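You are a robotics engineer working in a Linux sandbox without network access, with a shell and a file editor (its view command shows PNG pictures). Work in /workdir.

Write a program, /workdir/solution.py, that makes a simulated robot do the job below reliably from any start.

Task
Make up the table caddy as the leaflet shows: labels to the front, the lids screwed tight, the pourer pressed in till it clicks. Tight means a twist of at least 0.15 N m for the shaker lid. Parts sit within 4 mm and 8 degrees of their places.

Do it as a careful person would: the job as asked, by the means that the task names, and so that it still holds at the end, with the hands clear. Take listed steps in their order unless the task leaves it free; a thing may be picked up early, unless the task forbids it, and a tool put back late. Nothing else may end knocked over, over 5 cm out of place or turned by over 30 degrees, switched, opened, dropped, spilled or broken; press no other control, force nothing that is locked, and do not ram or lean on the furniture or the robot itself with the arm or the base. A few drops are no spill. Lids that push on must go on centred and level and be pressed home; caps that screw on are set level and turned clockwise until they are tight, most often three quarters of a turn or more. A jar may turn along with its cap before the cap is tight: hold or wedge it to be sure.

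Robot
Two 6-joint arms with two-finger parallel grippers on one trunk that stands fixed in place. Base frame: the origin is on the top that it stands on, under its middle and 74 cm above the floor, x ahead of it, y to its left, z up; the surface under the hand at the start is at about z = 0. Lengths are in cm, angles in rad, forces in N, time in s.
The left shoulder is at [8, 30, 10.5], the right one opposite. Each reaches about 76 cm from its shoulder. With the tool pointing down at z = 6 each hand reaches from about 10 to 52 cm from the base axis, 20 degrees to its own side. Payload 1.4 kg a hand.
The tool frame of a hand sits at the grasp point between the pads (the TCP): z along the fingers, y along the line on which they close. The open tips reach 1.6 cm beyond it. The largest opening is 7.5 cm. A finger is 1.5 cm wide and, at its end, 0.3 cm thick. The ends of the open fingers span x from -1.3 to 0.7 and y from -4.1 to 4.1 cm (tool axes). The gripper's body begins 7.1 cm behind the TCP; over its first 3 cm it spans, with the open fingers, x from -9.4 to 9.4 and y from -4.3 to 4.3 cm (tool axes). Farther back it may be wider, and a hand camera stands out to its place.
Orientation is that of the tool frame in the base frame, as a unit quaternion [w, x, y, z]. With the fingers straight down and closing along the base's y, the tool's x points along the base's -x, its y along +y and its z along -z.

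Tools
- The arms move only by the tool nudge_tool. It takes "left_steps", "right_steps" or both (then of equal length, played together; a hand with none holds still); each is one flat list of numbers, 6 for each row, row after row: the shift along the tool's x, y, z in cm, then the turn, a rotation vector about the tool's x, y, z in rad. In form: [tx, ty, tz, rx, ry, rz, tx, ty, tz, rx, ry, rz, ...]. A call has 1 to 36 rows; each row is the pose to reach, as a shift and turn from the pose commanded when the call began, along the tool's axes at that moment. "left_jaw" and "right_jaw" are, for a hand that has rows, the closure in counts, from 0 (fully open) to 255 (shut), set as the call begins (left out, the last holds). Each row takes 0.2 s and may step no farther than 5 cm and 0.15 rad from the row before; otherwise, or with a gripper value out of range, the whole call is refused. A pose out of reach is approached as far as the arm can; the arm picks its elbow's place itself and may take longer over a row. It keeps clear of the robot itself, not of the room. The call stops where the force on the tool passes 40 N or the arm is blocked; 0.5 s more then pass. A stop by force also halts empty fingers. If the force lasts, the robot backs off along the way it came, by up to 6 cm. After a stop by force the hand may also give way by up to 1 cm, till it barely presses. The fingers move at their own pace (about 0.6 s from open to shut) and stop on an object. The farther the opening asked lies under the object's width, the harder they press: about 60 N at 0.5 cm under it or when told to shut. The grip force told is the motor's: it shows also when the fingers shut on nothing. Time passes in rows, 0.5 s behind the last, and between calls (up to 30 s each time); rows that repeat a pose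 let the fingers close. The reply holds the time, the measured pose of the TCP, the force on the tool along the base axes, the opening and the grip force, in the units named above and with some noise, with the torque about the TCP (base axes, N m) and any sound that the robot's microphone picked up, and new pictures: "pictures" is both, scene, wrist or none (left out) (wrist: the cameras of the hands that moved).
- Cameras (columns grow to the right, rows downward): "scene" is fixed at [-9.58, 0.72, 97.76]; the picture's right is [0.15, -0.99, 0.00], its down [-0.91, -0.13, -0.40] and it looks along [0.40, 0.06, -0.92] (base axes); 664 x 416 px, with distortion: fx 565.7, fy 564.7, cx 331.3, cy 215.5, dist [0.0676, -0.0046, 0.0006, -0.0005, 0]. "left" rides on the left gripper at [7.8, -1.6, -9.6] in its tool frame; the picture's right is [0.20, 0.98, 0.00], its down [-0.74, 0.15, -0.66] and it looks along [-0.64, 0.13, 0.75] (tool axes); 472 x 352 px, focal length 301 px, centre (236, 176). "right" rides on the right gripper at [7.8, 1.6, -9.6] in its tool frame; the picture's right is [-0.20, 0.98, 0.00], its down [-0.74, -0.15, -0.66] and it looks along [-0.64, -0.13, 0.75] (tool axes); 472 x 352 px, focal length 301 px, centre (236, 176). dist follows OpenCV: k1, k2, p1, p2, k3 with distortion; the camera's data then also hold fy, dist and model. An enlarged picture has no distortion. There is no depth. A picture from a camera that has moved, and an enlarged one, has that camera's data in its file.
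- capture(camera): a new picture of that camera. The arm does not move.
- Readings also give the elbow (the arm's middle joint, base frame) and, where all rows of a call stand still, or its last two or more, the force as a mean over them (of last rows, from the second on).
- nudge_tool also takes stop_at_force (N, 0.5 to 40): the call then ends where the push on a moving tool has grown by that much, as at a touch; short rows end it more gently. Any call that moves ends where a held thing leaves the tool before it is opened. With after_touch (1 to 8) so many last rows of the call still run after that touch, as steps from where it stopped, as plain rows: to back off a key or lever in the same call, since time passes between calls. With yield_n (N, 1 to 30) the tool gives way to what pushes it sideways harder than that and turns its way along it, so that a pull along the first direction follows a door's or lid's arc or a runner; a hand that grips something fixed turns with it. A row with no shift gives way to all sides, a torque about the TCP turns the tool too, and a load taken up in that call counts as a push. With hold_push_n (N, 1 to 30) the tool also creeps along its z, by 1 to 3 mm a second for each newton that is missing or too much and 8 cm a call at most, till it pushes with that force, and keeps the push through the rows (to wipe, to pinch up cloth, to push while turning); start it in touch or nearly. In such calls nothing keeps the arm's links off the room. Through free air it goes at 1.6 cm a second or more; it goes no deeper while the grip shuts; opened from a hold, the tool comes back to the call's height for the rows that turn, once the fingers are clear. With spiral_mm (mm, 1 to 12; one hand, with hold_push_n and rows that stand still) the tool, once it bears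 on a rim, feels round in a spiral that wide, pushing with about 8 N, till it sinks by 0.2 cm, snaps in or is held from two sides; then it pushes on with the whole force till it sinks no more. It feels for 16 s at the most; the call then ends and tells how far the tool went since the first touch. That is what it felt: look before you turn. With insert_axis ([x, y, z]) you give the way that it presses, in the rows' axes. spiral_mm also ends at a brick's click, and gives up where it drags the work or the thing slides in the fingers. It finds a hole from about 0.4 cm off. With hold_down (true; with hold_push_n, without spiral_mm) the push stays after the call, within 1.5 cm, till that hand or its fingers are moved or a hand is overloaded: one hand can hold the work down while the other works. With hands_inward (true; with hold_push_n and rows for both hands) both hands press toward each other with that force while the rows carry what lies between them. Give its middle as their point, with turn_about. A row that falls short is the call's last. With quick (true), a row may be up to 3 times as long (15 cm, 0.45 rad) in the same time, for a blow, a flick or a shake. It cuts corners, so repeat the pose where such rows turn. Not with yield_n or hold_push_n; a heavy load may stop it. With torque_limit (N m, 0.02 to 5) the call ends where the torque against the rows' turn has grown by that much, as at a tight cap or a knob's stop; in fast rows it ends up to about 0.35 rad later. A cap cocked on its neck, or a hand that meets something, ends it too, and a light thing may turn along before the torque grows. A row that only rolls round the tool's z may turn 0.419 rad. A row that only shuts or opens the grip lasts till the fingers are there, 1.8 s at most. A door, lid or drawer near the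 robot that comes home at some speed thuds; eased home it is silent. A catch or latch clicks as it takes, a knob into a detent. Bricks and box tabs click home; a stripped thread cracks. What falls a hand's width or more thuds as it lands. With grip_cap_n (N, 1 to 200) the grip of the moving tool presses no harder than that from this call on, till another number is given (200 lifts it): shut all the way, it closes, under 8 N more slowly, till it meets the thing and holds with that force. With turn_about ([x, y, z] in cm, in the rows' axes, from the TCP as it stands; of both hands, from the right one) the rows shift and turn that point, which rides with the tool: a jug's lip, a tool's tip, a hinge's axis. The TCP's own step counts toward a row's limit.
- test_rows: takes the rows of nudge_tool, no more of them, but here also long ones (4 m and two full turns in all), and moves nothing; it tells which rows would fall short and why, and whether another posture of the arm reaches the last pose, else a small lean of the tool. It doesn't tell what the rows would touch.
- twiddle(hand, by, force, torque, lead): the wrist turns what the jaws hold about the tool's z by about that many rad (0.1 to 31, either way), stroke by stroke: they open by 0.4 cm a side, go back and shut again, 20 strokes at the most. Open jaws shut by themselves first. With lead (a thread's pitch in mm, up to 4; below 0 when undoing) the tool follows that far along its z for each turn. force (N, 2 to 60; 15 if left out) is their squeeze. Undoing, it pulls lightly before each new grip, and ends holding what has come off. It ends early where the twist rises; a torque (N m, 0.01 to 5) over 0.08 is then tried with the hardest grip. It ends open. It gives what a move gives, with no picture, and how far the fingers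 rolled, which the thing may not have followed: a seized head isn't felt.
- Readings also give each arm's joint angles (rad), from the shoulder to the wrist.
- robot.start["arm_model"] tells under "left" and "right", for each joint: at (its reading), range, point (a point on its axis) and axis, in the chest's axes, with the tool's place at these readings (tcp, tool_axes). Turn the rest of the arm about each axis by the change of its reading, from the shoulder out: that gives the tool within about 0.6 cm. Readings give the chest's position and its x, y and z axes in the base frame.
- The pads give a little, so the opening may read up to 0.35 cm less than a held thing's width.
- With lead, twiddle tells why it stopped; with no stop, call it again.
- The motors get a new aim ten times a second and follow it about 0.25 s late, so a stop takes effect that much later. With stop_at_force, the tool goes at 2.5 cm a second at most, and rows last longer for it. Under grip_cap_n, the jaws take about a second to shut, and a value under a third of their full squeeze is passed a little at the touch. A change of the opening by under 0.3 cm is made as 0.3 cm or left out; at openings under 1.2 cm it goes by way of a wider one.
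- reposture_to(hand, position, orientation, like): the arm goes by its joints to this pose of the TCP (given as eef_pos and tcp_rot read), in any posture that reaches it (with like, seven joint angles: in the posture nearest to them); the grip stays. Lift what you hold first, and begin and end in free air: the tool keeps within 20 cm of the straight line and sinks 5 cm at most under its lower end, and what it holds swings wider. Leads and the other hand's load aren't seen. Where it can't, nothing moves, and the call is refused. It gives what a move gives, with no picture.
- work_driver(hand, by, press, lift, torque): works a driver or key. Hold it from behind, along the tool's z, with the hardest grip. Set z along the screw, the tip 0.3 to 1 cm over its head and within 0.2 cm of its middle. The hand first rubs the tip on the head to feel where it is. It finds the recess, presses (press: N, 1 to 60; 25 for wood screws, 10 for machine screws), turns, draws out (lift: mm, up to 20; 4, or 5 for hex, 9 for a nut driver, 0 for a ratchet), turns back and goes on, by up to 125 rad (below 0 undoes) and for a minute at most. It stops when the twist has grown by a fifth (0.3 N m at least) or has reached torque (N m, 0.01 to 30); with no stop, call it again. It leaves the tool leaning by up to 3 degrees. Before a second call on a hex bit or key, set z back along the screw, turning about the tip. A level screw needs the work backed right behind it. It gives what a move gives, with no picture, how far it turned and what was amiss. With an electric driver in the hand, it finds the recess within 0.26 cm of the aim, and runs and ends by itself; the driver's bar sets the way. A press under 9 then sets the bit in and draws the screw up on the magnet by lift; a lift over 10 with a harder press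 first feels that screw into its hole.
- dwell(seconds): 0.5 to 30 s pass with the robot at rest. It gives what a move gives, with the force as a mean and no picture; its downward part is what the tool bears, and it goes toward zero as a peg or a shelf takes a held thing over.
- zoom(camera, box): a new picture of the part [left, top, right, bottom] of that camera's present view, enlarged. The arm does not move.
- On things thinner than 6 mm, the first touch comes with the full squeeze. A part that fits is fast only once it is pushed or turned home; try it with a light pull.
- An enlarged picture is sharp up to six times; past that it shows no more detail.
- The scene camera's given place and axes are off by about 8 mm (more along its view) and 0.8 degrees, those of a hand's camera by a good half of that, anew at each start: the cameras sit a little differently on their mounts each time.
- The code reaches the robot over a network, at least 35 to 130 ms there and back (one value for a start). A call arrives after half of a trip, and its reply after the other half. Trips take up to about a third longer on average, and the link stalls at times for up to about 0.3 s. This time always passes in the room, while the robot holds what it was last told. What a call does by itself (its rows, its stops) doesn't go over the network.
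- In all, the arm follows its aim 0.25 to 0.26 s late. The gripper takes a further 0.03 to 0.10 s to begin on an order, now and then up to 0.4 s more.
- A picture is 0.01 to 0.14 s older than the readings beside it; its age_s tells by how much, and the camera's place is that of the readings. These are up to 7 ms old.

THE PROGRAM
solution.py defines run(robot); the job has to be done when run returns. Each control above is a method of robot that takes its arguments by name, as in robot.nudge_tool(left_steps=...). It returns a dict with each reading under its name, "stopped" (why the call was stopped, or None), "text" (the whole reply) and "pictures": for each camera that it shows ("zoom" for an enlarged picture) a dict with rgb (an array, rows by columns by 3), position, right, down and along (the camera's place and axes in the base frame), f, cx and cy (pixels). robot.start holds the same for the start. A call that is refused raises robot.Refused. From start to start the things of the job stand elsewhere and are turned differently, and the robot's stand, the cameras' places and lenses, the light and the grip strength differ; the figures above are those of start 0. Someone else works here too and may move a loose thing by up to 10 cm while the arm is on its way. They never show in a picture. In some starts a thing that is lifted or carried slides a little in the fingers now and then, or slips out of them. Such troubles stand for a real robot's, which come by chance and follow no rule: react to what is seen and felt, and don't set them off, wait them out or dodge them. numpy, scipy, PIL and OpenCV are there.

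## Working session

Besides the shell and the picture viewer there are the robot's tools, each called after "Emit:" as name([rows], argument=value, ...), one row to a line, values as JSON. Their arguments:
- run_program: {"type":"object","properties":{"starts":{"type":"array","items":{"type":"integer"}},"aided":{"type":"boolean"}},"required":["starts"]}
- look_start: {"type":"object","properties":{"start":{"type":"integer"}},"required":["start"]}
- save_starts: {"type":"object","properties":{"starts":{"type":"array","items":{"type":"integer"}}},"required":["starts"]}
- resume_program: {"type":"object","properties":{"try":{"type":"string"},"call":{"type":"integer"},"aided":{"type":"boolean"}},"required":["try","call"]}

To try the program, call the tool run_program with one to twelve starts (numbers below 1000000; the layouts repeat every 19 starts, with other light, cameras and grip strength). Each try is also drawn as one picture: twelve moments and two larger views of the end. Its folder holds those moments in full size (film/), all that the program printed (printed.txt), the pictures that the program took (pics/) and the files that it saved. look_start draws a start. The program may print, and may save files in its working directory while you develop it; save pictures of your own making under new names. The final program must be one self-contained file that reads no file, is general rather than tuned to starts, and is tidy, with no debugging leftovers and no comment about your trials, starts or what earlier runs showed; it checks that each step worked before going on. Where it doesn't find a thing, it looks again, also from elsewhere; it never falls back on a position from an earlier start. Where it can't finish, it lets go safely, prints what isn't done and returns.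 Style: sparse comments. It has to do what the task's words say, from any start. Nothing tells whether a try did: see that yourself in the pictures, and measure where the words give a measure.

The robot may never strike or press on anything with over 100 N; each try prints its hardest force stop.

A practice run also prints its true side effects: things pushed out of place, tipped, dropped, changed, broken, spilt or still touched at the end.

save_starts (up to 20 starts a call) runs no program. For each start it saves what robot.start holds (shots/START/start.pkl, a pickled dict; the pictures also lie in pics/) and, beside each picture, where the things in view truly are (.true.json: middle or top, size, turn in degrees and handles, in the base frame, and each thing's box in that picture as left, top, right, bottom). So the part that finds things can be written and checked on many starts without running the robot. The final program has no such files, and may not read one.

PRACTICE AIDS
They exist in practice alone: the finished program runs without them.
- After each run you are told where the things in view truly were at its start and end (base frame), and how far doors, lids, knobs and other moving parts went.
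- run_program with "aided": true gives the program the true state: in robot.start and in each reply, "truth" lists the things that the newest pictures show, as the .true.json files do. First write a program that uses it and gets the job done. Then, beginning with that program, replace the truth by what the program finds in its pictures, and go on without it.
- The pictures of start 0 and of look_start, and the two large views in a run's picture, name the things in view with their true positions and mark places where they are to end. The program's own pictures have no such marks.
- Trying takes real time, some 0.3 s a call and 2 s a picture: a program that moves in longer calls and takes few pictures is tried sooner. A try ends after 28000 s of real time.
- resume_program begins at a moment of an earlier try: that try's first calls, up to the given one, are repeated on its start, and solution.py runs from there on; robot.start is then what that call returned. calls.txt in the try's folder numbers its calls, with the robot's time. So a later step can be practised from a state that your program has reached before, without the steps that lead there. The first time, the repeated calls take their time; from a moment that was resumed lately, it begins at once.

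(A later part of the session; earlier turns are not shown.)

```bash
cd /workdir && cat src/k_job.py
```

```text
from j_hands import *  # BUILD


# ---------------------------------------------------------------- the job

LID_TOUCH, LID_HOME, POURER_HOME, SIGN_FOOT = 7.6, 7.0, 11.2, 1.0
TURN, PITCH, TIGHT = 0.04, 0.045, 0.4


def stroke(arm, T, G, skip):
    """The longest run of tool poses by which an arm can turn a lid at T clockwise with the hold G."""
    tools = T @ spin(2, -np.arange(0, 4 * np.pi, TURN)) @ G
    Q = arm.solve(np.array([tools, raised(tools, 1.2), raised(tools, -1.2)]))
    good = np.flatnonzero((arm.leeway(Q).min(0) > 0.03) & (arm.gaps(np.nan_to_num(Q[0]), 6.2, skip, alone=True) > 0.5))
    return tools[max(np.split(good, np.flatnonzero(np.diff(good) > 1) + 1), key=len)]


def stroke_costs(arm, T, skip):
    holds = HOLDS[LID]
    cost = np.full(len(holds.G), np.inf)
    for tilt in (-30, -15, 0, 15):
        angle = TURN * len(stroke(arm, T, holds.G[holds.tilt == tilt][0], skip))
        cost[holds.tilt == tilt] = 5 * ramp(angle, 4, 1) + abs(tilt) / 30 if angle > 0.9 else np.inf
    return cost


class Job(Hands):
    """The leaflet's steps."""

    pressed = False

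    def fetch(self, thing, goal, whim):
        """Ends with a thing in a hand that can bring it to its goal."""
        for _ in range(5):
            self.inspect(thing)
            leg = plan(self.arms, thing, goal if thing.faced or thing.name not in PRINT else None, whim)
            say(" leg", versus(thing), leg.arm.side, "tilt %.0f w%.1f cost %.1f" % (HOLDS[thing.kind].tilt[leg.hold], HOLDS[thing.kind].width[leg.hold], leg.cost), "final" if leg.final else leg.end[:3, 3])  # DEBUG
            self.grasp(thing, leg)
            self.lift(leg.arm)
            if leg.final:
                return leg.arm
            self.set_down(leg.arm, leg.end)
        raise Trouble(f"the {thing.name} cannot be turned the right way")

    def gauge(self, thing, under=None):
        """Measures a thing that has been put in its place; gives its pose on what is under it, as seen in the same pictures."""
        shots = []
        for _ in range(4):
            shots.append(self.close_up(thing, shots, also=under))
            fit = fuse(thing, thing.T, shots[-2:])
            say("   gauge %.2f" % merit(fit), shot=shots[-1], fits=[(thing, fit.T)])  # DEBUG
            if len(shots) > 1 and merit(fit) > LIKELY:
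                thing.move_to(fit.T)
                return inv(fuse(under, under.T, shots[-2:]).T if under else self.spot_caddy(shots[-1])) @ thing.T
        self.relocate(thing)
        raise Trouble(f"the {thing.name} is not where it was put")

    def spot(self, thing, shot):
        fit = coloured(thing, track(thing, thing.T, shot, on_table(thing, thing.T, 0.15, 0.08, 0.008, 0.03)), [shot])
        say("   spot %.2f %.0f" % (merit(fit), fit.amount), fit.T[:3, 3] - thing.T[:3, 3], shot=shot, fits=[(thing, fit.T)])  # DEBUG
        if fit.amount < 45:
            return fit.T if fit.support > 0.4 else thing.T
        if merit(fit) < 0.45:
            raise Trouble(f"the {thing.name} is no longer where it was")
        return fit.T

    def pocket(self, jar, whim):
        place = shift((POCKET_X, POCKETS[jar.name], POCKET_FLOOR))
        if not sits(jar, self.caddy.T @ place):
            goal = Goal(self.caddy.T @ place, 3.0)
            arm = self.fetch(jar, goal, whim)
            tool = self.poise(arm, goal.T, goal.hover, lambda shot: self.spot_caddy(shot) @ place)
            self.feed(arm, tool, CADDY_TOP - POCKET_FLOOR, 0.12)
            self.let_go(arm, goal.T)
        jar.faced = False
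        self.inspect(jar)
        say(" pocketed", versus(jar))  # DEBUG
        if not (jar.faced and sits(jar, self.caddy.T @ place)):
            raise Trouble(f"the {jar.name} does not sit right")

    def cap(self, jar, whim):
        start = raised(jar.T, LID_TOUCH)
        lids = [thing for thing in self.room.things if thing.kind is LID]
        lids = [lid for lid in lids if not self.in_caddy(lid) or norm(lid.T[:2, 3] - start[:2, 3]) < 4] or lids
        lid = min(lids, key=lambda lid: norm(lid.middle - start[:3, 3]))
        goal = Goal(start, 1.4, lambda arm: stroke_costs(arm, start, (jar, lid)))
        again = centred(inv(jar.T) @ lid.T, LID_TOUCH + 0.4)
        if again:
            leg = plan(self.arms, lid, goal, whim)
            arm, G = leg.arm, HOLDS[LID].G[leg.hold]
            lid.T = leg.start = stroke(arm, lid.T, G, (jar, lid))[3] @ inv(G)
            self.grasp(lid, leg)
        else:
            arm = self.fetch(lid, goal, whim)
            first = stroke(arm, start, inv(arm.grip), (jar, lid))[3] @ arm.grip
            tool = self.poise(arm, first, goal.hover, lambda shot: raised(self.spot(jar, shot), LID_TOUCH))
            arm.settle(raised(tool, 0.8), 0.04)
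            for height in (0.4, 0.0, -0.3):
                arm.settle(raised(tool, height), 0, 1)
                say("   seat", arm=arm, T=tool)  # DEBUG
            if arm.emptied():
                raise Trouble("the lid slipped out of the fingers")
            lid.T = tool @ arm.grip
        turned = self.screw(arm, jar, lid)
        seat = self.gauge(lid, jar)
        say(" capped %.1f" % turned, versus(lid), versus(jar), seat[:3, 3])  # DEBUG
        if not centred(seat, LID_HOME + (0.6 if turned > 5 or again else 0.25)):
            raise Trouble(f"the {jar.name} shaker's lid is not down")

    def screw(self, arm, jar, lid):
        """Turns a lid that is held on its jar till it is tight, pressing on it so that the caddy stays put.

        Gives the angle that it took.
        """
        G, arm.held, snug, turned = inv(arm.grip), None, False, 0.0
        for _ in range(14):
            tools = stroke(arm, lid.T, G, (jar, lid))
            k, sunk = apart(arm.tool(), tools)[1].argmin(), 0.0
            if arm.opening > 5:
                arm.play(arm.solve(tools[k::-3]))
                arm.settle(tools[0], 0.08, 3)
                arm.jaws(0)
                k = 0
            while k < len(tools) - 1 and not arm.emptied():
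                part = tools[[k + 1] * 3] if snug else tools[k + 1:k + 37]
                sunk = min(sunk + PITCH * TURN * len(part), lid.T[2, 3] - jar.T[2, 3] - LID_HOME)
                stopped = arm.play(arm.solve(raised(part, -sunk - (1.2 if snug else 0.5))), torque_limit=0.6 if snug else 0.15)
                k, before = apart(arm.tool(arm.aimed()), tools)[1].argmin(), k
                turned += TURN * (k - before)
                say("   turn", k, "%.2f" % sunk, arm=arm, T=raised(tools[k], -sunk))  # DEBUG
                if snug and (arm.torque[2] > TIGHT or stopped):
                    k = apart(arm.tool(), tools)[1].argmin()
                    lid.T = raised(tools[k], -sunk) @ inv(G) @ spin(2, 0.09)
                    arm.glide(lid.T @ G, 0.4)
                    self.release(arm, 4.4, 3.0)
                    return turned
                snug = snug or stopped or arm.torque[2] > 0.18
            lid.T = raised(lid.T, -sunk)
            arm.glide(raised(tools[k], -sunk), 0.6)
            arm.jaws(6)
            G = HOLDS[LID].G[arm.leg.hold]
        raise Trouble("the lid does not take")

    def plug(self, cruet, pourer, whim):
        holds, home = HOLDS[POURER], raised(cruet.T, POURER_HOME)
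        # The wrist gives way too much to press with a hold from the side.
        sideways = np.abs(holds.tilt) > 30
        goal = Goal(home, 2.3, lambda arm: np.where(holds.usual, 4.0 * sideways, np.inf))
        if not centred(inv(cruet.T) @ pourer.T, POURER_HOME + 0.6):
            arm = self.fetch(pourer, goal, whim)
            tool = self.poise(arm, arm.leg.end, goal.hover, lambda shot: raised(self.spot(cruet, shot), POURER_HOME))
            self.feed(arm, tool, 1.3, 0.1)
            if sideways[arm.leg.hold]:
                self.let_go(arm, home)
                if not centred(self.gauge(pourer, cruet), POURER_HOME + 0.6):
                    raise Trouble("the pourer is not in the neck")
        if not any(arm.held for arm in self.arms):
            self.grasp(pourer, plan(self.arms, pourer, goal, whim))
        arm = next(arm for arm in self.arms if arm.held)
        clicked, firm = self.press(arm)
        self.let_go(arm, home)
        # A pourer that is home already gives no second click.
        done, self.pressed = clicked or (firm and self.pressed), clicked or firm
        seat = self.gauge(pourer, cruet)
        say(" plugged", versus(pourer), versus(cruet), seat[:3, 3])  # DEBUG
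        if not (done and centred(seat, POURER_HOME + 0.6)):
            raise Trouble("the pourer has not clicked in")

    def press(self, arm):
        """Pushes the held thing straight down, harder and harder; tells if it clicked, and if it took the full push."""
        tool, arm.sounds = arm.tool(), []
        for _ in range(40):
            arm.settle(raised(tool, arm.tool()[2, 3] - tool[2, 3] - 0.45), 0, 1, 0.4)
            say("   press", arm=arm, T=tool)  # DEBUG
            clicked, firm = any("snap" in heard or "click" in heard for heard in arm.sounds), arm.force[2] > 22
            if clicked or firm:
                break
        return clicked, firm

    def post(self, sign, whim):
        slot = shift((*SLOT[:2], SIGN_FOOT))
        goal = Goal(self.caddy.T @ slot, SLOT[2] - SIGN_FOOT + 0.9)
        if not sits(sign, goal.T):
            arm = self.fetch(sign, goal, whim)
            place = inv(self.caddy.T) @ arm.leg.end
            T = self.poise(arm, arm.leg.end, goal.hover, lambda shot: self.spot_caddy(shot) @ place) @ arm.grip
            self.watch(arm)
            arm.grip = inv(arm.tool()) @ self.side_view(arm, T @ inv(place))
            self.feed(arm, T @ inv(arm.grip), SLOT[2] - SIGN_FOOT, 0.12)
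            self.leave_plumb(arm)
        for tries_left in range(max(2 - whim, 0), -1, -1):
            seat = self.gauge(sign)
            say(" posted", versus(sign), (inv(slot) @ seat)[:3, 3], "lean %.1f" % (57.3 * seat[0, 2]))  # DEBUG
            if not sits(sign, goal.T):
                raise Trouble("the sign does not sit right")
            if abs(seat[0, 2]) < 0.028 or not tries_left:
                return
            leg = plan(self.arms, sign, goal, whim)
            self.grasp(sign, leg)
            self.watch(leg.arm)
            self.leave_plumb(leg.arm)

    def watch(self, arm):
        """Brings the other hand's camera in line with the edge of the held sign."""
        with contextlib.suppress(Trouble):
            self.close_up(arm.held, [], grid((-0.6, 0.6), [0.8 * arm.other.sign], [0]) @ self.caddy.T[:3, :3].T)

    def side_view(self, arm, caddy):
        """The held sign's pose as the other hand sees it next to the caddy, which is taken to be at the given pose."""
        sign = arm.held
        shot = screen_off(arm.other.look(np.r_[sign.corners, apply(caddy, block((-1, -4, 3), (5, 4, 3)))]), self.room.things)
        shot.screens += [(arm, arm.tool(), faces_of(piece)) for piece in finger_corners(arm.opening + 0.2)]
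        shot.T = caddy @ inv(self.spot_caddy(shot)) @ shot.T
        fit = track(sign, sign.T, shot, spread(sign, sign.T, caddy, 0.2, 0.03, 0.1, 0.003, 0.03, 0.01))
        say("   side %.1f %.2f %.0f" % (57.3 * (inv(caddy) @ fit.T)[0, 2], fit.support, fit.amount), fit.T[:3, 3] - sign.T[:3, 3], arm=arm, shot=shot, fits=[(sign, fit.T)])  # DEBUG
        return fit.T if fit.support > 0.5 and fit.amount > 25 else sign.T

    def leave_plumb(self, arm):
        """Stands the held sign plumb in its slot, so that it doesn't tip, and lets it go."""
        arm.relax()
        for _ in range(4):
            lean = (inv(self.caddy.T) @ self.side_view(arm, self.caddy.T))[0, 2]
            if abs(lean) < 0.005:
                break
            foot = pose(self.caddy.T[:3, :3], arm.held.T[:3, 3])
            arm.settle(foot @ spin(1, -lean) @ inv(foot) @ arm.tool(), 0.03, 4)
        self.let_go(arm, arm.held.T)

    # ------------------------------------------------------------ seeing it through

    def recover(self):
        """Frees the hands after a step has gone wrong, and finds again what may have moved."""
        self.room.unknown, dropped = [], []
        for arm in self.arms:
            arm.relax()
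            if arm.held and arm.emptied():
                dropped.append(arm.held)
                arm.held = None
            elif arm.held:
                self.put_back(arm)
            elif arm.opening > 0.3 and arm.reply[arm.side + "_grip_force"] > 10:
                self.release(arm, arm.opening, 3.0)
            arm.rise()
        for thing in dropped:
            self.relocate(thing)
        if self.caddy:
            self.check_caddy()

    def persist(self, step, *things):
        """Tries a step, each time less bound to the easiest way; tells whether it got done."""
        for attempt in range(6):
            try:
                if attempt and things:
                    self.recover()
                step(*things, attempt) if things else step()
                return True
            except Exception as trouble:
                print("trouble:", trouble)
                say(" ", blame())  # DEBUG
                snap(self, "trouble%d" % len(ROBOT.log))  # DEBUG
        return False

    def make_up(self):
        """Works through the leaflet; gives what is left undone."""
        if not self.persist(self.wake):
            return ["everything"]
        snap(self, "wake")  # DEBUG
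        shakers, cruet = [self.room[name] for name in ("cheese", "chilli", "oregano")], self.room["oil"]
        steps = [(f"{jar.name} shaker in its pocket", self.pocket, jar) for jar in shakers]
        steps += [(f"lid tight on the {jar.name} shaker", self.cap, jar) for jar in shakers]
        steps += [("cruet in its pocket", self.pocket, cruet), ("pourer pressed in", self.plug, cruet, self.room["pourer"]),
                  ("sign in its slot", self.post, self.room["sign"])]
        while steps and self.persist(*steps[0][1:]):
            steps.pop(0)
            snap(self, str(9 - len(steps)))  # DEBUG
        return [step[0] for step in steps]

    def stand_clear(self):
        for arm in self.arms:
            try:
                if arm.held and not arm.emptied():
                    self.put_back(arm)
            except Exception:
                self.lower(arm, raised(arm.tool(), -arm.held.corners[:, 2].min()))
                self.let_go(arm, arm.held.T)
            arm.held = None
            arm.rise()
        for arm in self.arms:
            with contextlib.suppress(Trouble):
                arm.park()


def sits(thing, T, near=0.6, askew=0.14):
    far, turned = apart(thing.T, T if thing.name in PRINT else thing.alike(T))
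    return far < near and turned < askew


def centred(seat, height):
    """Whether a cap with this pose on its jar is level on the neck, no higher than given."""
    return norm(seat[:2, 3]) < 0.65 and height - 2 < seat[2, 3] < height and seat[2, 2] > np.cos(0.1)


def run(robot):
    job = Job(robot)
    undone = job.make_up()
    job.stand_clear()
    print("not done: " + "; ".join(undone) if undone else "the caddy is made up")
```

```bash
cd /workdir && cat src/j_hands.py src/h_bench.py
```

```text
from i_plan import *  # BUILD


# ---------------------------------------------------------------- handling things

class Hands(Bench):
    """Taking, carrying and setting down, each checked by sight."""

    def glance(self, arm):
        return screen_off(arm.look(), self.room.things)

    def grasp(self, thing, leg):
        arm, holds = self.use(leg.arm), HOLDS[thing.kind]
        G, width, standoff = holds.G[leg.hold], holds.width[leg.hold], holds.standoff[leg.hold]
        arm.jaws(min(width + SPARE + 3 * apart(thing.T, leg.start)[1], FULL_OPENING))
        Q = arm.solve(backed(leg.start @ G, standoff + np.array([1.5, 0.7, 0])))
        good = (arm.leeway(Q) > 0.03) & (arm.gaps(np.nan_to_num(Q)) > arm.margin)
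        arm.travel(Q[good.argmax() if good.any() else -1])
        shot = self.glance(arm)
        fit = coloured(thing, track(thing, thing.T, shot, on_table(thing, thing.T, 0.4, 0.2, 0.015, 0.05)), [shot])
        say("   pregrasp %.2f %.2f %.0f" % (merit(fit), fit.colour, fit.amount), fit.T[:3, 3] - thing.T[:3, 3], shot=shot, fits=[(thing, fit.T)])  # DEBUG
        if merit(fit) < 0.5:
            raise Trouble(f"the {thing.name} is no longer where it was")
        T = fit.T @ inv(thing.T) @ leg.start @ G
        arm.glide(backed(T, standoff))
        arm.settle(backed(T, standoff), 0.15, 2)
        if arm.glide(T, 0.8) or apart(arm.tool(), T)[0] > 0.7:
            arm.glide(backed(T, standoff))
            raise Trouble(f"the hand met something on its way to the {thing.name}")
        arm.settle(T, 0.08, 4)
        arm.jaws(0)
        say("   shut", arm=arm, T=T)  # DEBUG
        if not -0.45 < arm.opening - width < 0.45:
            self.release(arm, width, standoff)
            raise Trouble(f"the jaws did not close well on the {thing.name}")
        arm.held, arm.grip, arm.leg, arm.clasp = thing, inv(G), leg, arm.opening
        thing.T = leg.start = T @ arm.grip

    def lift(self, arm):
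        stopped = arm.glide(raised(arm.leg.start @ inv(arm.grip), LIFT + 0.3), 0.7)
        if stopped:
            raise Trouble(f"the {arm.held.name} could not be lifted: {stopped}")
        self.check_hold(arm)

    def check_hold(self, arm):
        """Measures how a thing sits in the fingers, in which it may have slid; gives the picture."""
        thing = arm.held
        if arm.emptied():
            raise Trouble(f"the {thing.name} slipped out of the fingers")
        shot, fits = self.glance(arm), []
        tool = arm.tool(shot.q, shot.way)
        holds = HOLDS[thing.kind]
        # A jar that keeps the jaws wider than its faces is rolled between them.
        roll = 0.6 * max(arm.opening - holds.width[arm.leg.hold] + 0.02, 0) * (thing.name in PRINT)
        tries = [(arm.grip, 0, 1), (inv(holds.G[arm.leg.hold]), 0, 1)] + [(arm.grip, drop, 3) for drop in (0.7, 2, 3.5, 5)]
        for grip, drop, scale in tries:
            T = raised(tool @ grip, -drop)
            prior = spread(thing, T, tool, 0.2 * scale, 0.06, 0.2 * scale, 0.012, 0.05 * scale, 0.012)
            prior = np.linalg.inv(np.linalg.inv(prior) + np.diag([0] * 5 + [roll ** 2]))
            fits.append(coloured(thing, track(thing, T, shot, prior), [shot]))
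        fit = fits[np.argmax([merit(fit) for fit in fits] + np.array([0.07, 0.05, 0, 0, 0, 0]))]
        say("   hold %.2f %.2f %.0f" % (merit(fit), fit.colour, fit.amount), untwist(inv(tool) @ fit.T @ inv(arm.grip)) * (1, 1, 1, 57, 57, 57), shot=shot, fits=[(thing, fit.T)])  # DEBUG
        if fit is not fits[0]: say(" slid %.2f %.2f" % (merit(fit), merit(fits[0])), untwist(inv(tool) @ fit.T @ inv(arm.grip)) * (1, 1, 1, 57, 57, 57), versus(Thing(thing.name, thing.kind, fit.T, thing.faced)))  # DEBUG
        if merit(fit) > 0.47:
            arm.grip, thing.T = inv(tool) @ fit.T, fit.T
        elif fits[0].amount > 35:
            raise Trouble(f"the {thing.name} cannot be made out in the fingers")
        if abs(arm.opening - arm.clasp) > 0.6:
            raise Trouble(f"the {thing.name} has slid from its hold")
        return screen_off(shot, self.room.things)

    def poise(self, arm, T, hover, locate):
        """Carries a thing to a height over its place T, which locate finds anew in each picture.

        Gives the tool's pose for that place.
        """
        arm.travel(arm.solve(raised(T @ inv(arm.grip), hover)))
        for _ in range(5):
            found = locate(self.check_hold(arm))
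            tool = (arm.held.alike(found) if arm.held.kind.round else found) @ inv(arm.grip)
            far, turned = apart(arm.tool(), raised(tool, hover))
            say("   poise", arm=arm, T=raised(tool, hover))  # DEBUG
            if far < 0.3 and turned < 0.025:
                return tool
            if arm.gaps(arm.line(arm.tool(), T @ inv(arm.grip))[-1:])[0] < -0.15 or arm.glide(raised(tool, hover)):
                break
            arm.settle(raised(tool, hover), 0.1, 3)
        raise Trouble(f"the {arm.held.name} could not be brought over its place")

    def lower(self, arm, tool):
        """Lets the held thing down till it bears on something; gives how high over the tool pose that is."""
        for height in np.arange(arm.tool()[2, 3] - tool[2, 3] - 0.4, -1.4, -0.4):
            arm.settle(raised(tool, height), 0, 1)
            say("   lower", arm=arm, T=raised(tool, height))  # DEBUG
            if arm.tool()[2, 3] - tool[2, 3] - height + 0.06 * (arm.force[2] + arm.held.kind.weight) > 0.58 or arm.emptied():
                break
        return arm.tool()[2, 3] - tool[2, 3]

    def feed(self, arm, tool, rim, pitch):
        """Feels a thing down into an opening whose rim it meets so high over the tool pose; gives that pose, corrected."""
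        over = rim + 0.45
        for k in range(20):
            T = shift(pitch * np.sqrt(k) * np.array([np.cos(2.4 * k), np.sin(2.4 * k), 0])) @ tool
            arm.settle(raised(T, over), 0.05, 6)
            say("   over", arm=arm, T=raised(T, over))  # DEBUG
            reached = self.lower(arm, T)
            if arm.emptied():
                raise Trouble(f"the {arm.held.name} slipped out of the fingers")
            if reached < min(0.7, rim / 2):
                return T
            over = max(reached, rim - 0.3) + 0.5
            arm.glide(raised(T, over))
        raise Trouble(f"the {arm.held.name} does not go in")

    def release(self, arm, width, standoff):
        arm.held = None
        arm.relax()
        arm.jaws(min(width + SPARE - 0.4, FULL_OPENING))
        arm.withdraw(standoff)

    def let_go(self, arm, T):
        """Leaves the held thing at T."""
        holds, thing = HOLDS[arm.held.kind], arm.held
        self.release(arm, holds.width[arm.leg.hold], holds.standoff[arm.leg.hold] + 0.5)
        thing.T = T

    def set_down(self, arm, T):
        tool = self.poise(arm, T, 2.0, lambda shot: T)
        arm.glide(raised(tool, 0.6), 0.5)
        self.lower(arm, tool)
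        self.let_go(arm, T)

    def put_back(self, arm):
        """Sets the held thing down by feel, where it was taken from or on the free table."""
        with contextlib.suppress(Trouble):
            self.check_hold(arm)
        thing = arm.held
        places = np.r_[[arm.leg.start], resting_places(thing, self.room), [on_floor(thing.kind, thing.T, 0)]]
        tools = places @ inv(arm.grip)
        Q = arm.solve(np.array([tools, raised(tools, LIFT)]))
        good = (arm.leeway(Q).min(0) > 0) & (arm.gaps(np.nan_to_num(Q[0]), alone=True) > -0.15)
        far, turned = apart(arm.tool(), tools)
        cost = np.where(good, far + 10 * turned + 15 * (np.arange(len(far)) > 0), np.inf)
        best = np.r_[cost[:-1], 1e3].argmin()
        T, tool = places[best], tools[best]
        say(" put back", best, T[:3, 3], T[2, 2])  # DEBUG
        if norm(arm.tool()[:2, 3] - tool[:2, 3]) > 1 or turned[best] > 0.1:
            arm.rise(arm.aim[2, 3] + 4)
            arm.travel(Q[1, best])
        arm.settle(raised(tool, max(arm.tool()[2, 3] - tool[2, 3], 0.5)), 0.1, 3)
        rim = self.lower(arm, tool)
        if rim > 0.8 and T[2, 2] > 0.99 and thing.kind in (SIGN, POURER):
            self.feed(arm, tool, rim, 0.1)
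        self.let_go(arm, T)

    def spot_caddy(self, shot):
        fit = track(self.caddy, self.caddy.T, shot, spread(self.caddy, self.caddy.T, self.caddy.T, 0.3, 0.3, 0.15, 0.006, 0.006, 0.015))
        say("   caddy %.2f %.0f" % (fit.support, fit.amount), untwist(inv(self.caddy.T) @ fit.T) * (1, 1, 1, 57, 57, 57), shot=shot, fits=[(self.caddy, fit.T)])  # DEBUG
        if fit.amount < 30:
            return self.caddy.T
        if fit.support < 0.55:
            raise Trouble("the caddy is no longer where it was")
        return fit.T
from g_sight import *  # BUILD


# ---------------------------------------------------------------- getting to know the table

PARTS = [("oil", CRUET), ("oregano", SHAKER), ("chilli", SHAKER), ("cheese", SHAKER), ("lid", LID), ("lid", LID),
         ("lid", LID), ("sign", SIGN), ("pourer", POURER)]


class Bench:
    """The two arms and what they have found out."""

    def __init__(self, robot):
        self.robot, self.room = robot, Room()
        self.arms = [Arm(robot, side, self.room) for side in SIDES]
        self.arms[0].other, self.arms[1].other = self.arms[::-1]
        self.caddy = self.calibration = None
        self.shots = []

    def use(self, arm):
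        if not arm.other.held:
            arm.other.park()
        return arm

    def wake(self):
        self.room.things, self.shots = [], []
        self.room.unknown = [slab((14, -75, 0), (70, 75, 16)),
                             slab((0, -75, 0), (20, 75, 32), T=shift((43, 0, 0)) @ spin(1, np.pi / 6))]
        for arm in self.arms:
            arm.errors, arm.margin = ERROR_MEAN.copy(), 2.5
            arm.rise()
            arm.jaws(0)
        for arm in self.arms:
            arm.park()
        self.search_caddy()
        for arm in self.arms:
            self.study_caddy(self.use(arm), 5)
            arm.tint = usual_tone([shot for shot in self.shots if shot.arm is arm])
            self.survey(arm, 4)
        self.take_stock()
        self.room.unknown = []
        for arm in self.arms[::-1]:
            self.study_caddy(self.use(arm), 4)
            arm.margin = 1.3
        self.shots = []

    def search_caddy(self):
        for y, arm in itertools.product((0, 12, -12), self.arms):
            points = grid((27, 43), y + np.arange(-24, 25, 6), (3,))
            eyes, seen = self.use(arm).sights(points)
            arm.take_stance(3 * seen.mean(1) + unit(eyes - points.mean(0))[:, 2])
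            fit = find_caddy(arm.look())
            if fit.support > 0.68 and fit.amount > 200:
                self.caddy = self.room.add(Thing("caddy", CADDY, fit.T))
                self.calibration = Calibration(self.arms, self.caddy)
                self.calibration.add(self.sight_caddy(arm)[0], fit)
                self.calibration.update()
                x, y = self.caddy.T[:2, 3]
                return self.room.fence(x + 36, y + 63, y - 76)
        raise Trouble("the caddy is not to be seen")

    def sight_caddy(self, arm):
        shot = screen_off(arm.look(), [thing for thing in self.room.things if thing is not self.caddy])
        self.shots.append(shot)
        return shot, lock_on_caddy(shot, self.caddy.T, 0.16 if self.calibration.good(arm) < 3 else 0.04)

    def study_caddy(self, arm, count):
        """Looks at the caddy from postures unlike those so far."""
        points = apply(self.caddy.T, grid((-5, 5), (-14, -5, 5, 14), (3,)))
        tried, goal = [q for q, *_ in self.calibration.sightings[arm]], self.calibration.good(arm) + count
        for _ in range(2 * count):
            eyes, seen = arm.sights(points)
            far = norm(eyes - points.mean(0), axis=1)
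            novelty = np.min([norm((arm.postures - q) * (1.5, 1, 1, 1.5, 1.5, 0.6), axis=1) for q in tried or [arm.q]], 0)
            i = arm.take_stance(novelty - 0.03 * far - 10 * np.maximum(0.75 - seen.mean(1), 0) - (far > 42)
                                - ((eyes[:, 2] - 3) / far < 0.5))
            tried.append(arm.postures[i])
            if self.calibration.add(*self.sight_caddy(arm)):
                self.calibration.update()
            if self.calibration.good(arm) >= goal:
                return
        raise Trouble(f"the {arm.side} arm could not be calibrated")

    # ------------------------------------------------------------ the parts

    def survey(self, arm, count, points=None):
        """Looks over an arm's side of the table, or the given points, from where they have been seen least."""
        if points is None:
            points = grid(np.arange(16, 62, 5), self.caddy.T[1, 3] + arm.sign * np.arange(8, 56, 5), [3])
        self.use(arm).jaws(0)
        for _ in range(count):
            eyes, seen = arm.sights(points)
            cover = sum((shot.open_at(shot.project(points)) & (norm(points - shot.eye, axis=1) < 50)
                         for shot in self.shots), np.zeros(len(points)))
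            worth = (seen * ramp(norm(eyes[:, None] - points, axis=2), 70, 35)) @ 0.45 ** cover / (0.45 ** cover).sum()
            novelty = np.min([norm(eyes - shot.eye, axis=1) for shot in self.shots[-4:]] or [eyes[:, 0]], 0)
            arm.take_stance(4 * worth + 0.03 * np.minimum(novelty, 15))
            self.shots.append(arm.look())

    def take_stock(self):
        for shot in self.shots:
            shot.T = shot.arm.tool(shot.q, shot.way) @ shot.arm.mount()
        x, y = self.caddy.T[:2, 3]
        places = grid(np.arange(x + 16, x + 36), np.arange(y - 30, y + 30), np.arange(-2, 3) * 0.05)
        self.room.add(Thing("leaflet", LEAFLET, find_large(LEAFLET, self.shots, places, 4)[0].T))
        boards = []
        for sign in (1, -1):
            places = grid(np.arange(x - 7, x + 7, 0.7), y + sign * np.arange(21, 36, 0.7), np.arange(-4, 5) * 0.05)
            boards.append(self.room.add(Thing("board", BOARD, find_large(BOARD, self.shots, places, 3)[0].T)))
        grey = min(boards, key=lambda board: votes("bright", self.shots, apply(board.T, grid((-9, 0, 9), (-5, 5), [1])), 2).mean())
        self.room.add(Thing("cup", CUP, grey.T @ shift(CUP_ON_BOARD)))
        for name, kind in PARTS:
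            thing = Thing(name, kind, np.eye(4))
            self.seek(thing, (11, y - 52, x + 24, y + 52))
            self.room.add(thing)
            if kind is SIGN and thing.T[2, 2] > 0.9:
                thing.faced = True
                self.room.add(Thing("rest", REST, thing.T @ shift((0, 0, -0.5))))

    def seek(self, thing, area):
        """Finds a thing in the latest pictures, and takes more where they don't show it."""
        for _ in range(3):
            fits = search(thing, [screen_off(shot, self.room.things) for shot in self.shots], area, self.room)
            say("   seek", thing.name, *("%.2f %.2f %.0f %.2f %s" % (merit(fit), fit.support, fit.amount, fit.colour, fit.T[:3, 3].round()) for fit in fits[:2]))  # DEBUG
            for fit in fits[:2]:
                thing.T, thing.faced = fit.T, False
                if merit(fit) > SURE or (merit(fit) > 0.5 and self.measure(thing)):
                    return
            area = self.room.area
            for arm in self.arms:
                self.survey(arm, 2)
        raise Trouble(f"the {thing.name} is not to be found")

    def close_up(self, thing, earlier, unread=(), also=None):
        """A near picture of a thing, from a new side; unread are outward normals of faces that are still to be seen."""
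        points = apply(thing.T, block(thing.kind.corners.min(0) - 0.5, thing.kind.corners.max(0) + 0.5))
        merits = {}
        for arm in [arm for arm in self.arms if not arm.held]:
            eyes, seen = arm.sights(np.r_[points, (points + thing.middle) / 2])
            far, way = norm(eyes - thing.middle, axis=1), unit(eyes - thing.middle)
            novelty = np.min([norm(way - unit(shot.eye - thing.middle), axis=1) for shot in earlier] or [far], 0)
            merits[arm] = (4 * seen.mean(1) - 0.04 * np.abs(far - 20) + 1.5 * np.minimum(novelty, 0.9)
                           - 2 * np.abs(way[:, 2] - 0.7) + sum(ramp(way @ n, 0.33, 0.5) for n in unread))
        arm = max(merits, key=lambda arm: np.sort(merits[arm])[-20] + 0.02 * arm.sign * thing.middle[1])
        others = screen_off(arm.lens, self.room.things)

        def in_sight(i):
            others.T = arm.cameras[1][i]
            return 4 * others.clear((points + thing.middle) / 2 + 0.3 * UP, thing).mean()

        self.use(arm).take_stance(merits[arm], in_sight)
        more = also.corners if also else 2 * thing.heart - points if abs(thing.T[2, 2]) < 0.3 else points
        return screen_off(arm.look(np.r_[points, more]), self.room.things)

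    def measure(self, thing, label=False):
        """Looks at a thing from two sides or more, if need be till its label's side is known; tells if it is there."""
        shots, unread = [], ()
        for _ in range(6):
            shots.append(self.close_up(thing, shots, unread))
            fit = make_out(thing, shots, self.room)
            say("   measure", thing.name, len(shots), "%.2f %.2f %.0f %.2f" % (merit(fit), fit.support, fit.amount, fit.colour), shot=shots[-1], fits=[(thing, fit.T)])  # DEBUG
            if fit.colour < 0.22 or merit(fit) < min(0.36 + 0.08 * len(shots), LIKELY):
                return False
            thing.move_to(fit.T)
            if label and not thing.faced:
                unread = self.read_label(thing, fit, shots)
            if len(shots) > 1 and merit(fit) > LIKELY + 0.05 and (thing.faced or not len(unread)):
                break
        return True

    def inspect(self, thing):
        for _ in range(3):
            if self.measure(thing, thing.name in PRINT):
                return
            self.relocate(thing)
        raise Trouble(f"the {thing.name} cannot be made out")

    def read_label(self, thing, fit, shots):
        """Turns a jar's frame to its label, if that can be told; gives the sides that may still be looked at."""
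        marks = read_sides(thing, [thing.alike(T) for T in fit.views], shots)
        say("   marks", marks)  # DEBUG
        blank = marks < 0.58
        if np.nan_to_num(marks).max() > 0.68 or (blank.sum() == 3 and len(shots) > 2):
            thing.T, thing.faced = thing.T @ spin(2, np.pi / 2 * np.nan_to_num(marks, nan=0.6).argmax()), True
        normals = -(thing.T[:3, :3] @ rot(2, np.arange(4) * np.pi / 2))[:, :, 0]
        return normals[(~blank | blank.all()) & (normals[:, 2] > -0.5)]

    def relocate(self, thing):
        """Looks round for a thing that is not where it was, keeping above wherever it may be."""
        self.shots, (x, y, _) = [], thing.middle
        for arm in self.arms:
            arm.rise()
        self.room.unknown = [slab((x - 14, y - 14, 0), (x + 14, y + 14, thing.kind.height + CADDY_TOP))]
        self.survey(self.arms[int(y < 0)], 3, grid(x + np.arange(-12, 13, 4), y + np.arange(-12, 13, 4), [3]))
        self.seek(thing, np.clip((x - 15, y - 15, x + 15, y + 15), self.room.area[:2] * 2, self.room.area[2:] * 2))
        self.room.unknown = []

    def check_caddy(self):
        """Looks where the caddy stands now; what is in it goes along."""
        points = apply(self.caddy.T, grid((-7, 7), (-19, -6, 6, 19), (3,)))
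        arm = self.use(self.arms[int(points[:, 1].mean() < 0)])
        for _ in range(3):
            eyes, seen = arm.sights(points)
            way = unit(eyes - points.mean(0))
            arm.take_stance(3 * seen.mean(1) + way[:, 2] - 0.5 * way[:, 0] + arm.random.random(len(eyes)))
            shot = screen_off(arm.look(), [thing for thing in self.room.things if thing is not self.caddy])
            fit = lock_on_caddy(shot, self.caddy.T, 0.04)
            fit = fit if fit.support > 0.7 else find_caddy(shot)
            say("  caddy at %.2f %.0f" % (fit.support, fit.amount), fit.T[:3, 3] - self.caddy.T[:3, 3], shot=shot, fits=[(self.caddy, fit.T)])  # DEBUG
            if fit.support > 0.62 and fit.amount > 120:
                move = pose(rot(2, np.arctan2(fit.T[1, 0], fit.T[0, 0])), fit.T[:3, 3] * (1, 1, 0)) @ inv(self.caddy.T)
                for thing in [thing for thing in self.room.things if self.in_caddy(thing)]:
                    thing.T = move @ thing.T
                return
        raise Trouble("the caddy is not to be seen")

    def in_caddy(self, thing):
        return (np.abs(apply(inv(self.caddy.T), thing.middle)[:2]) < CADDY.solids[0].half[:2]).all()
```

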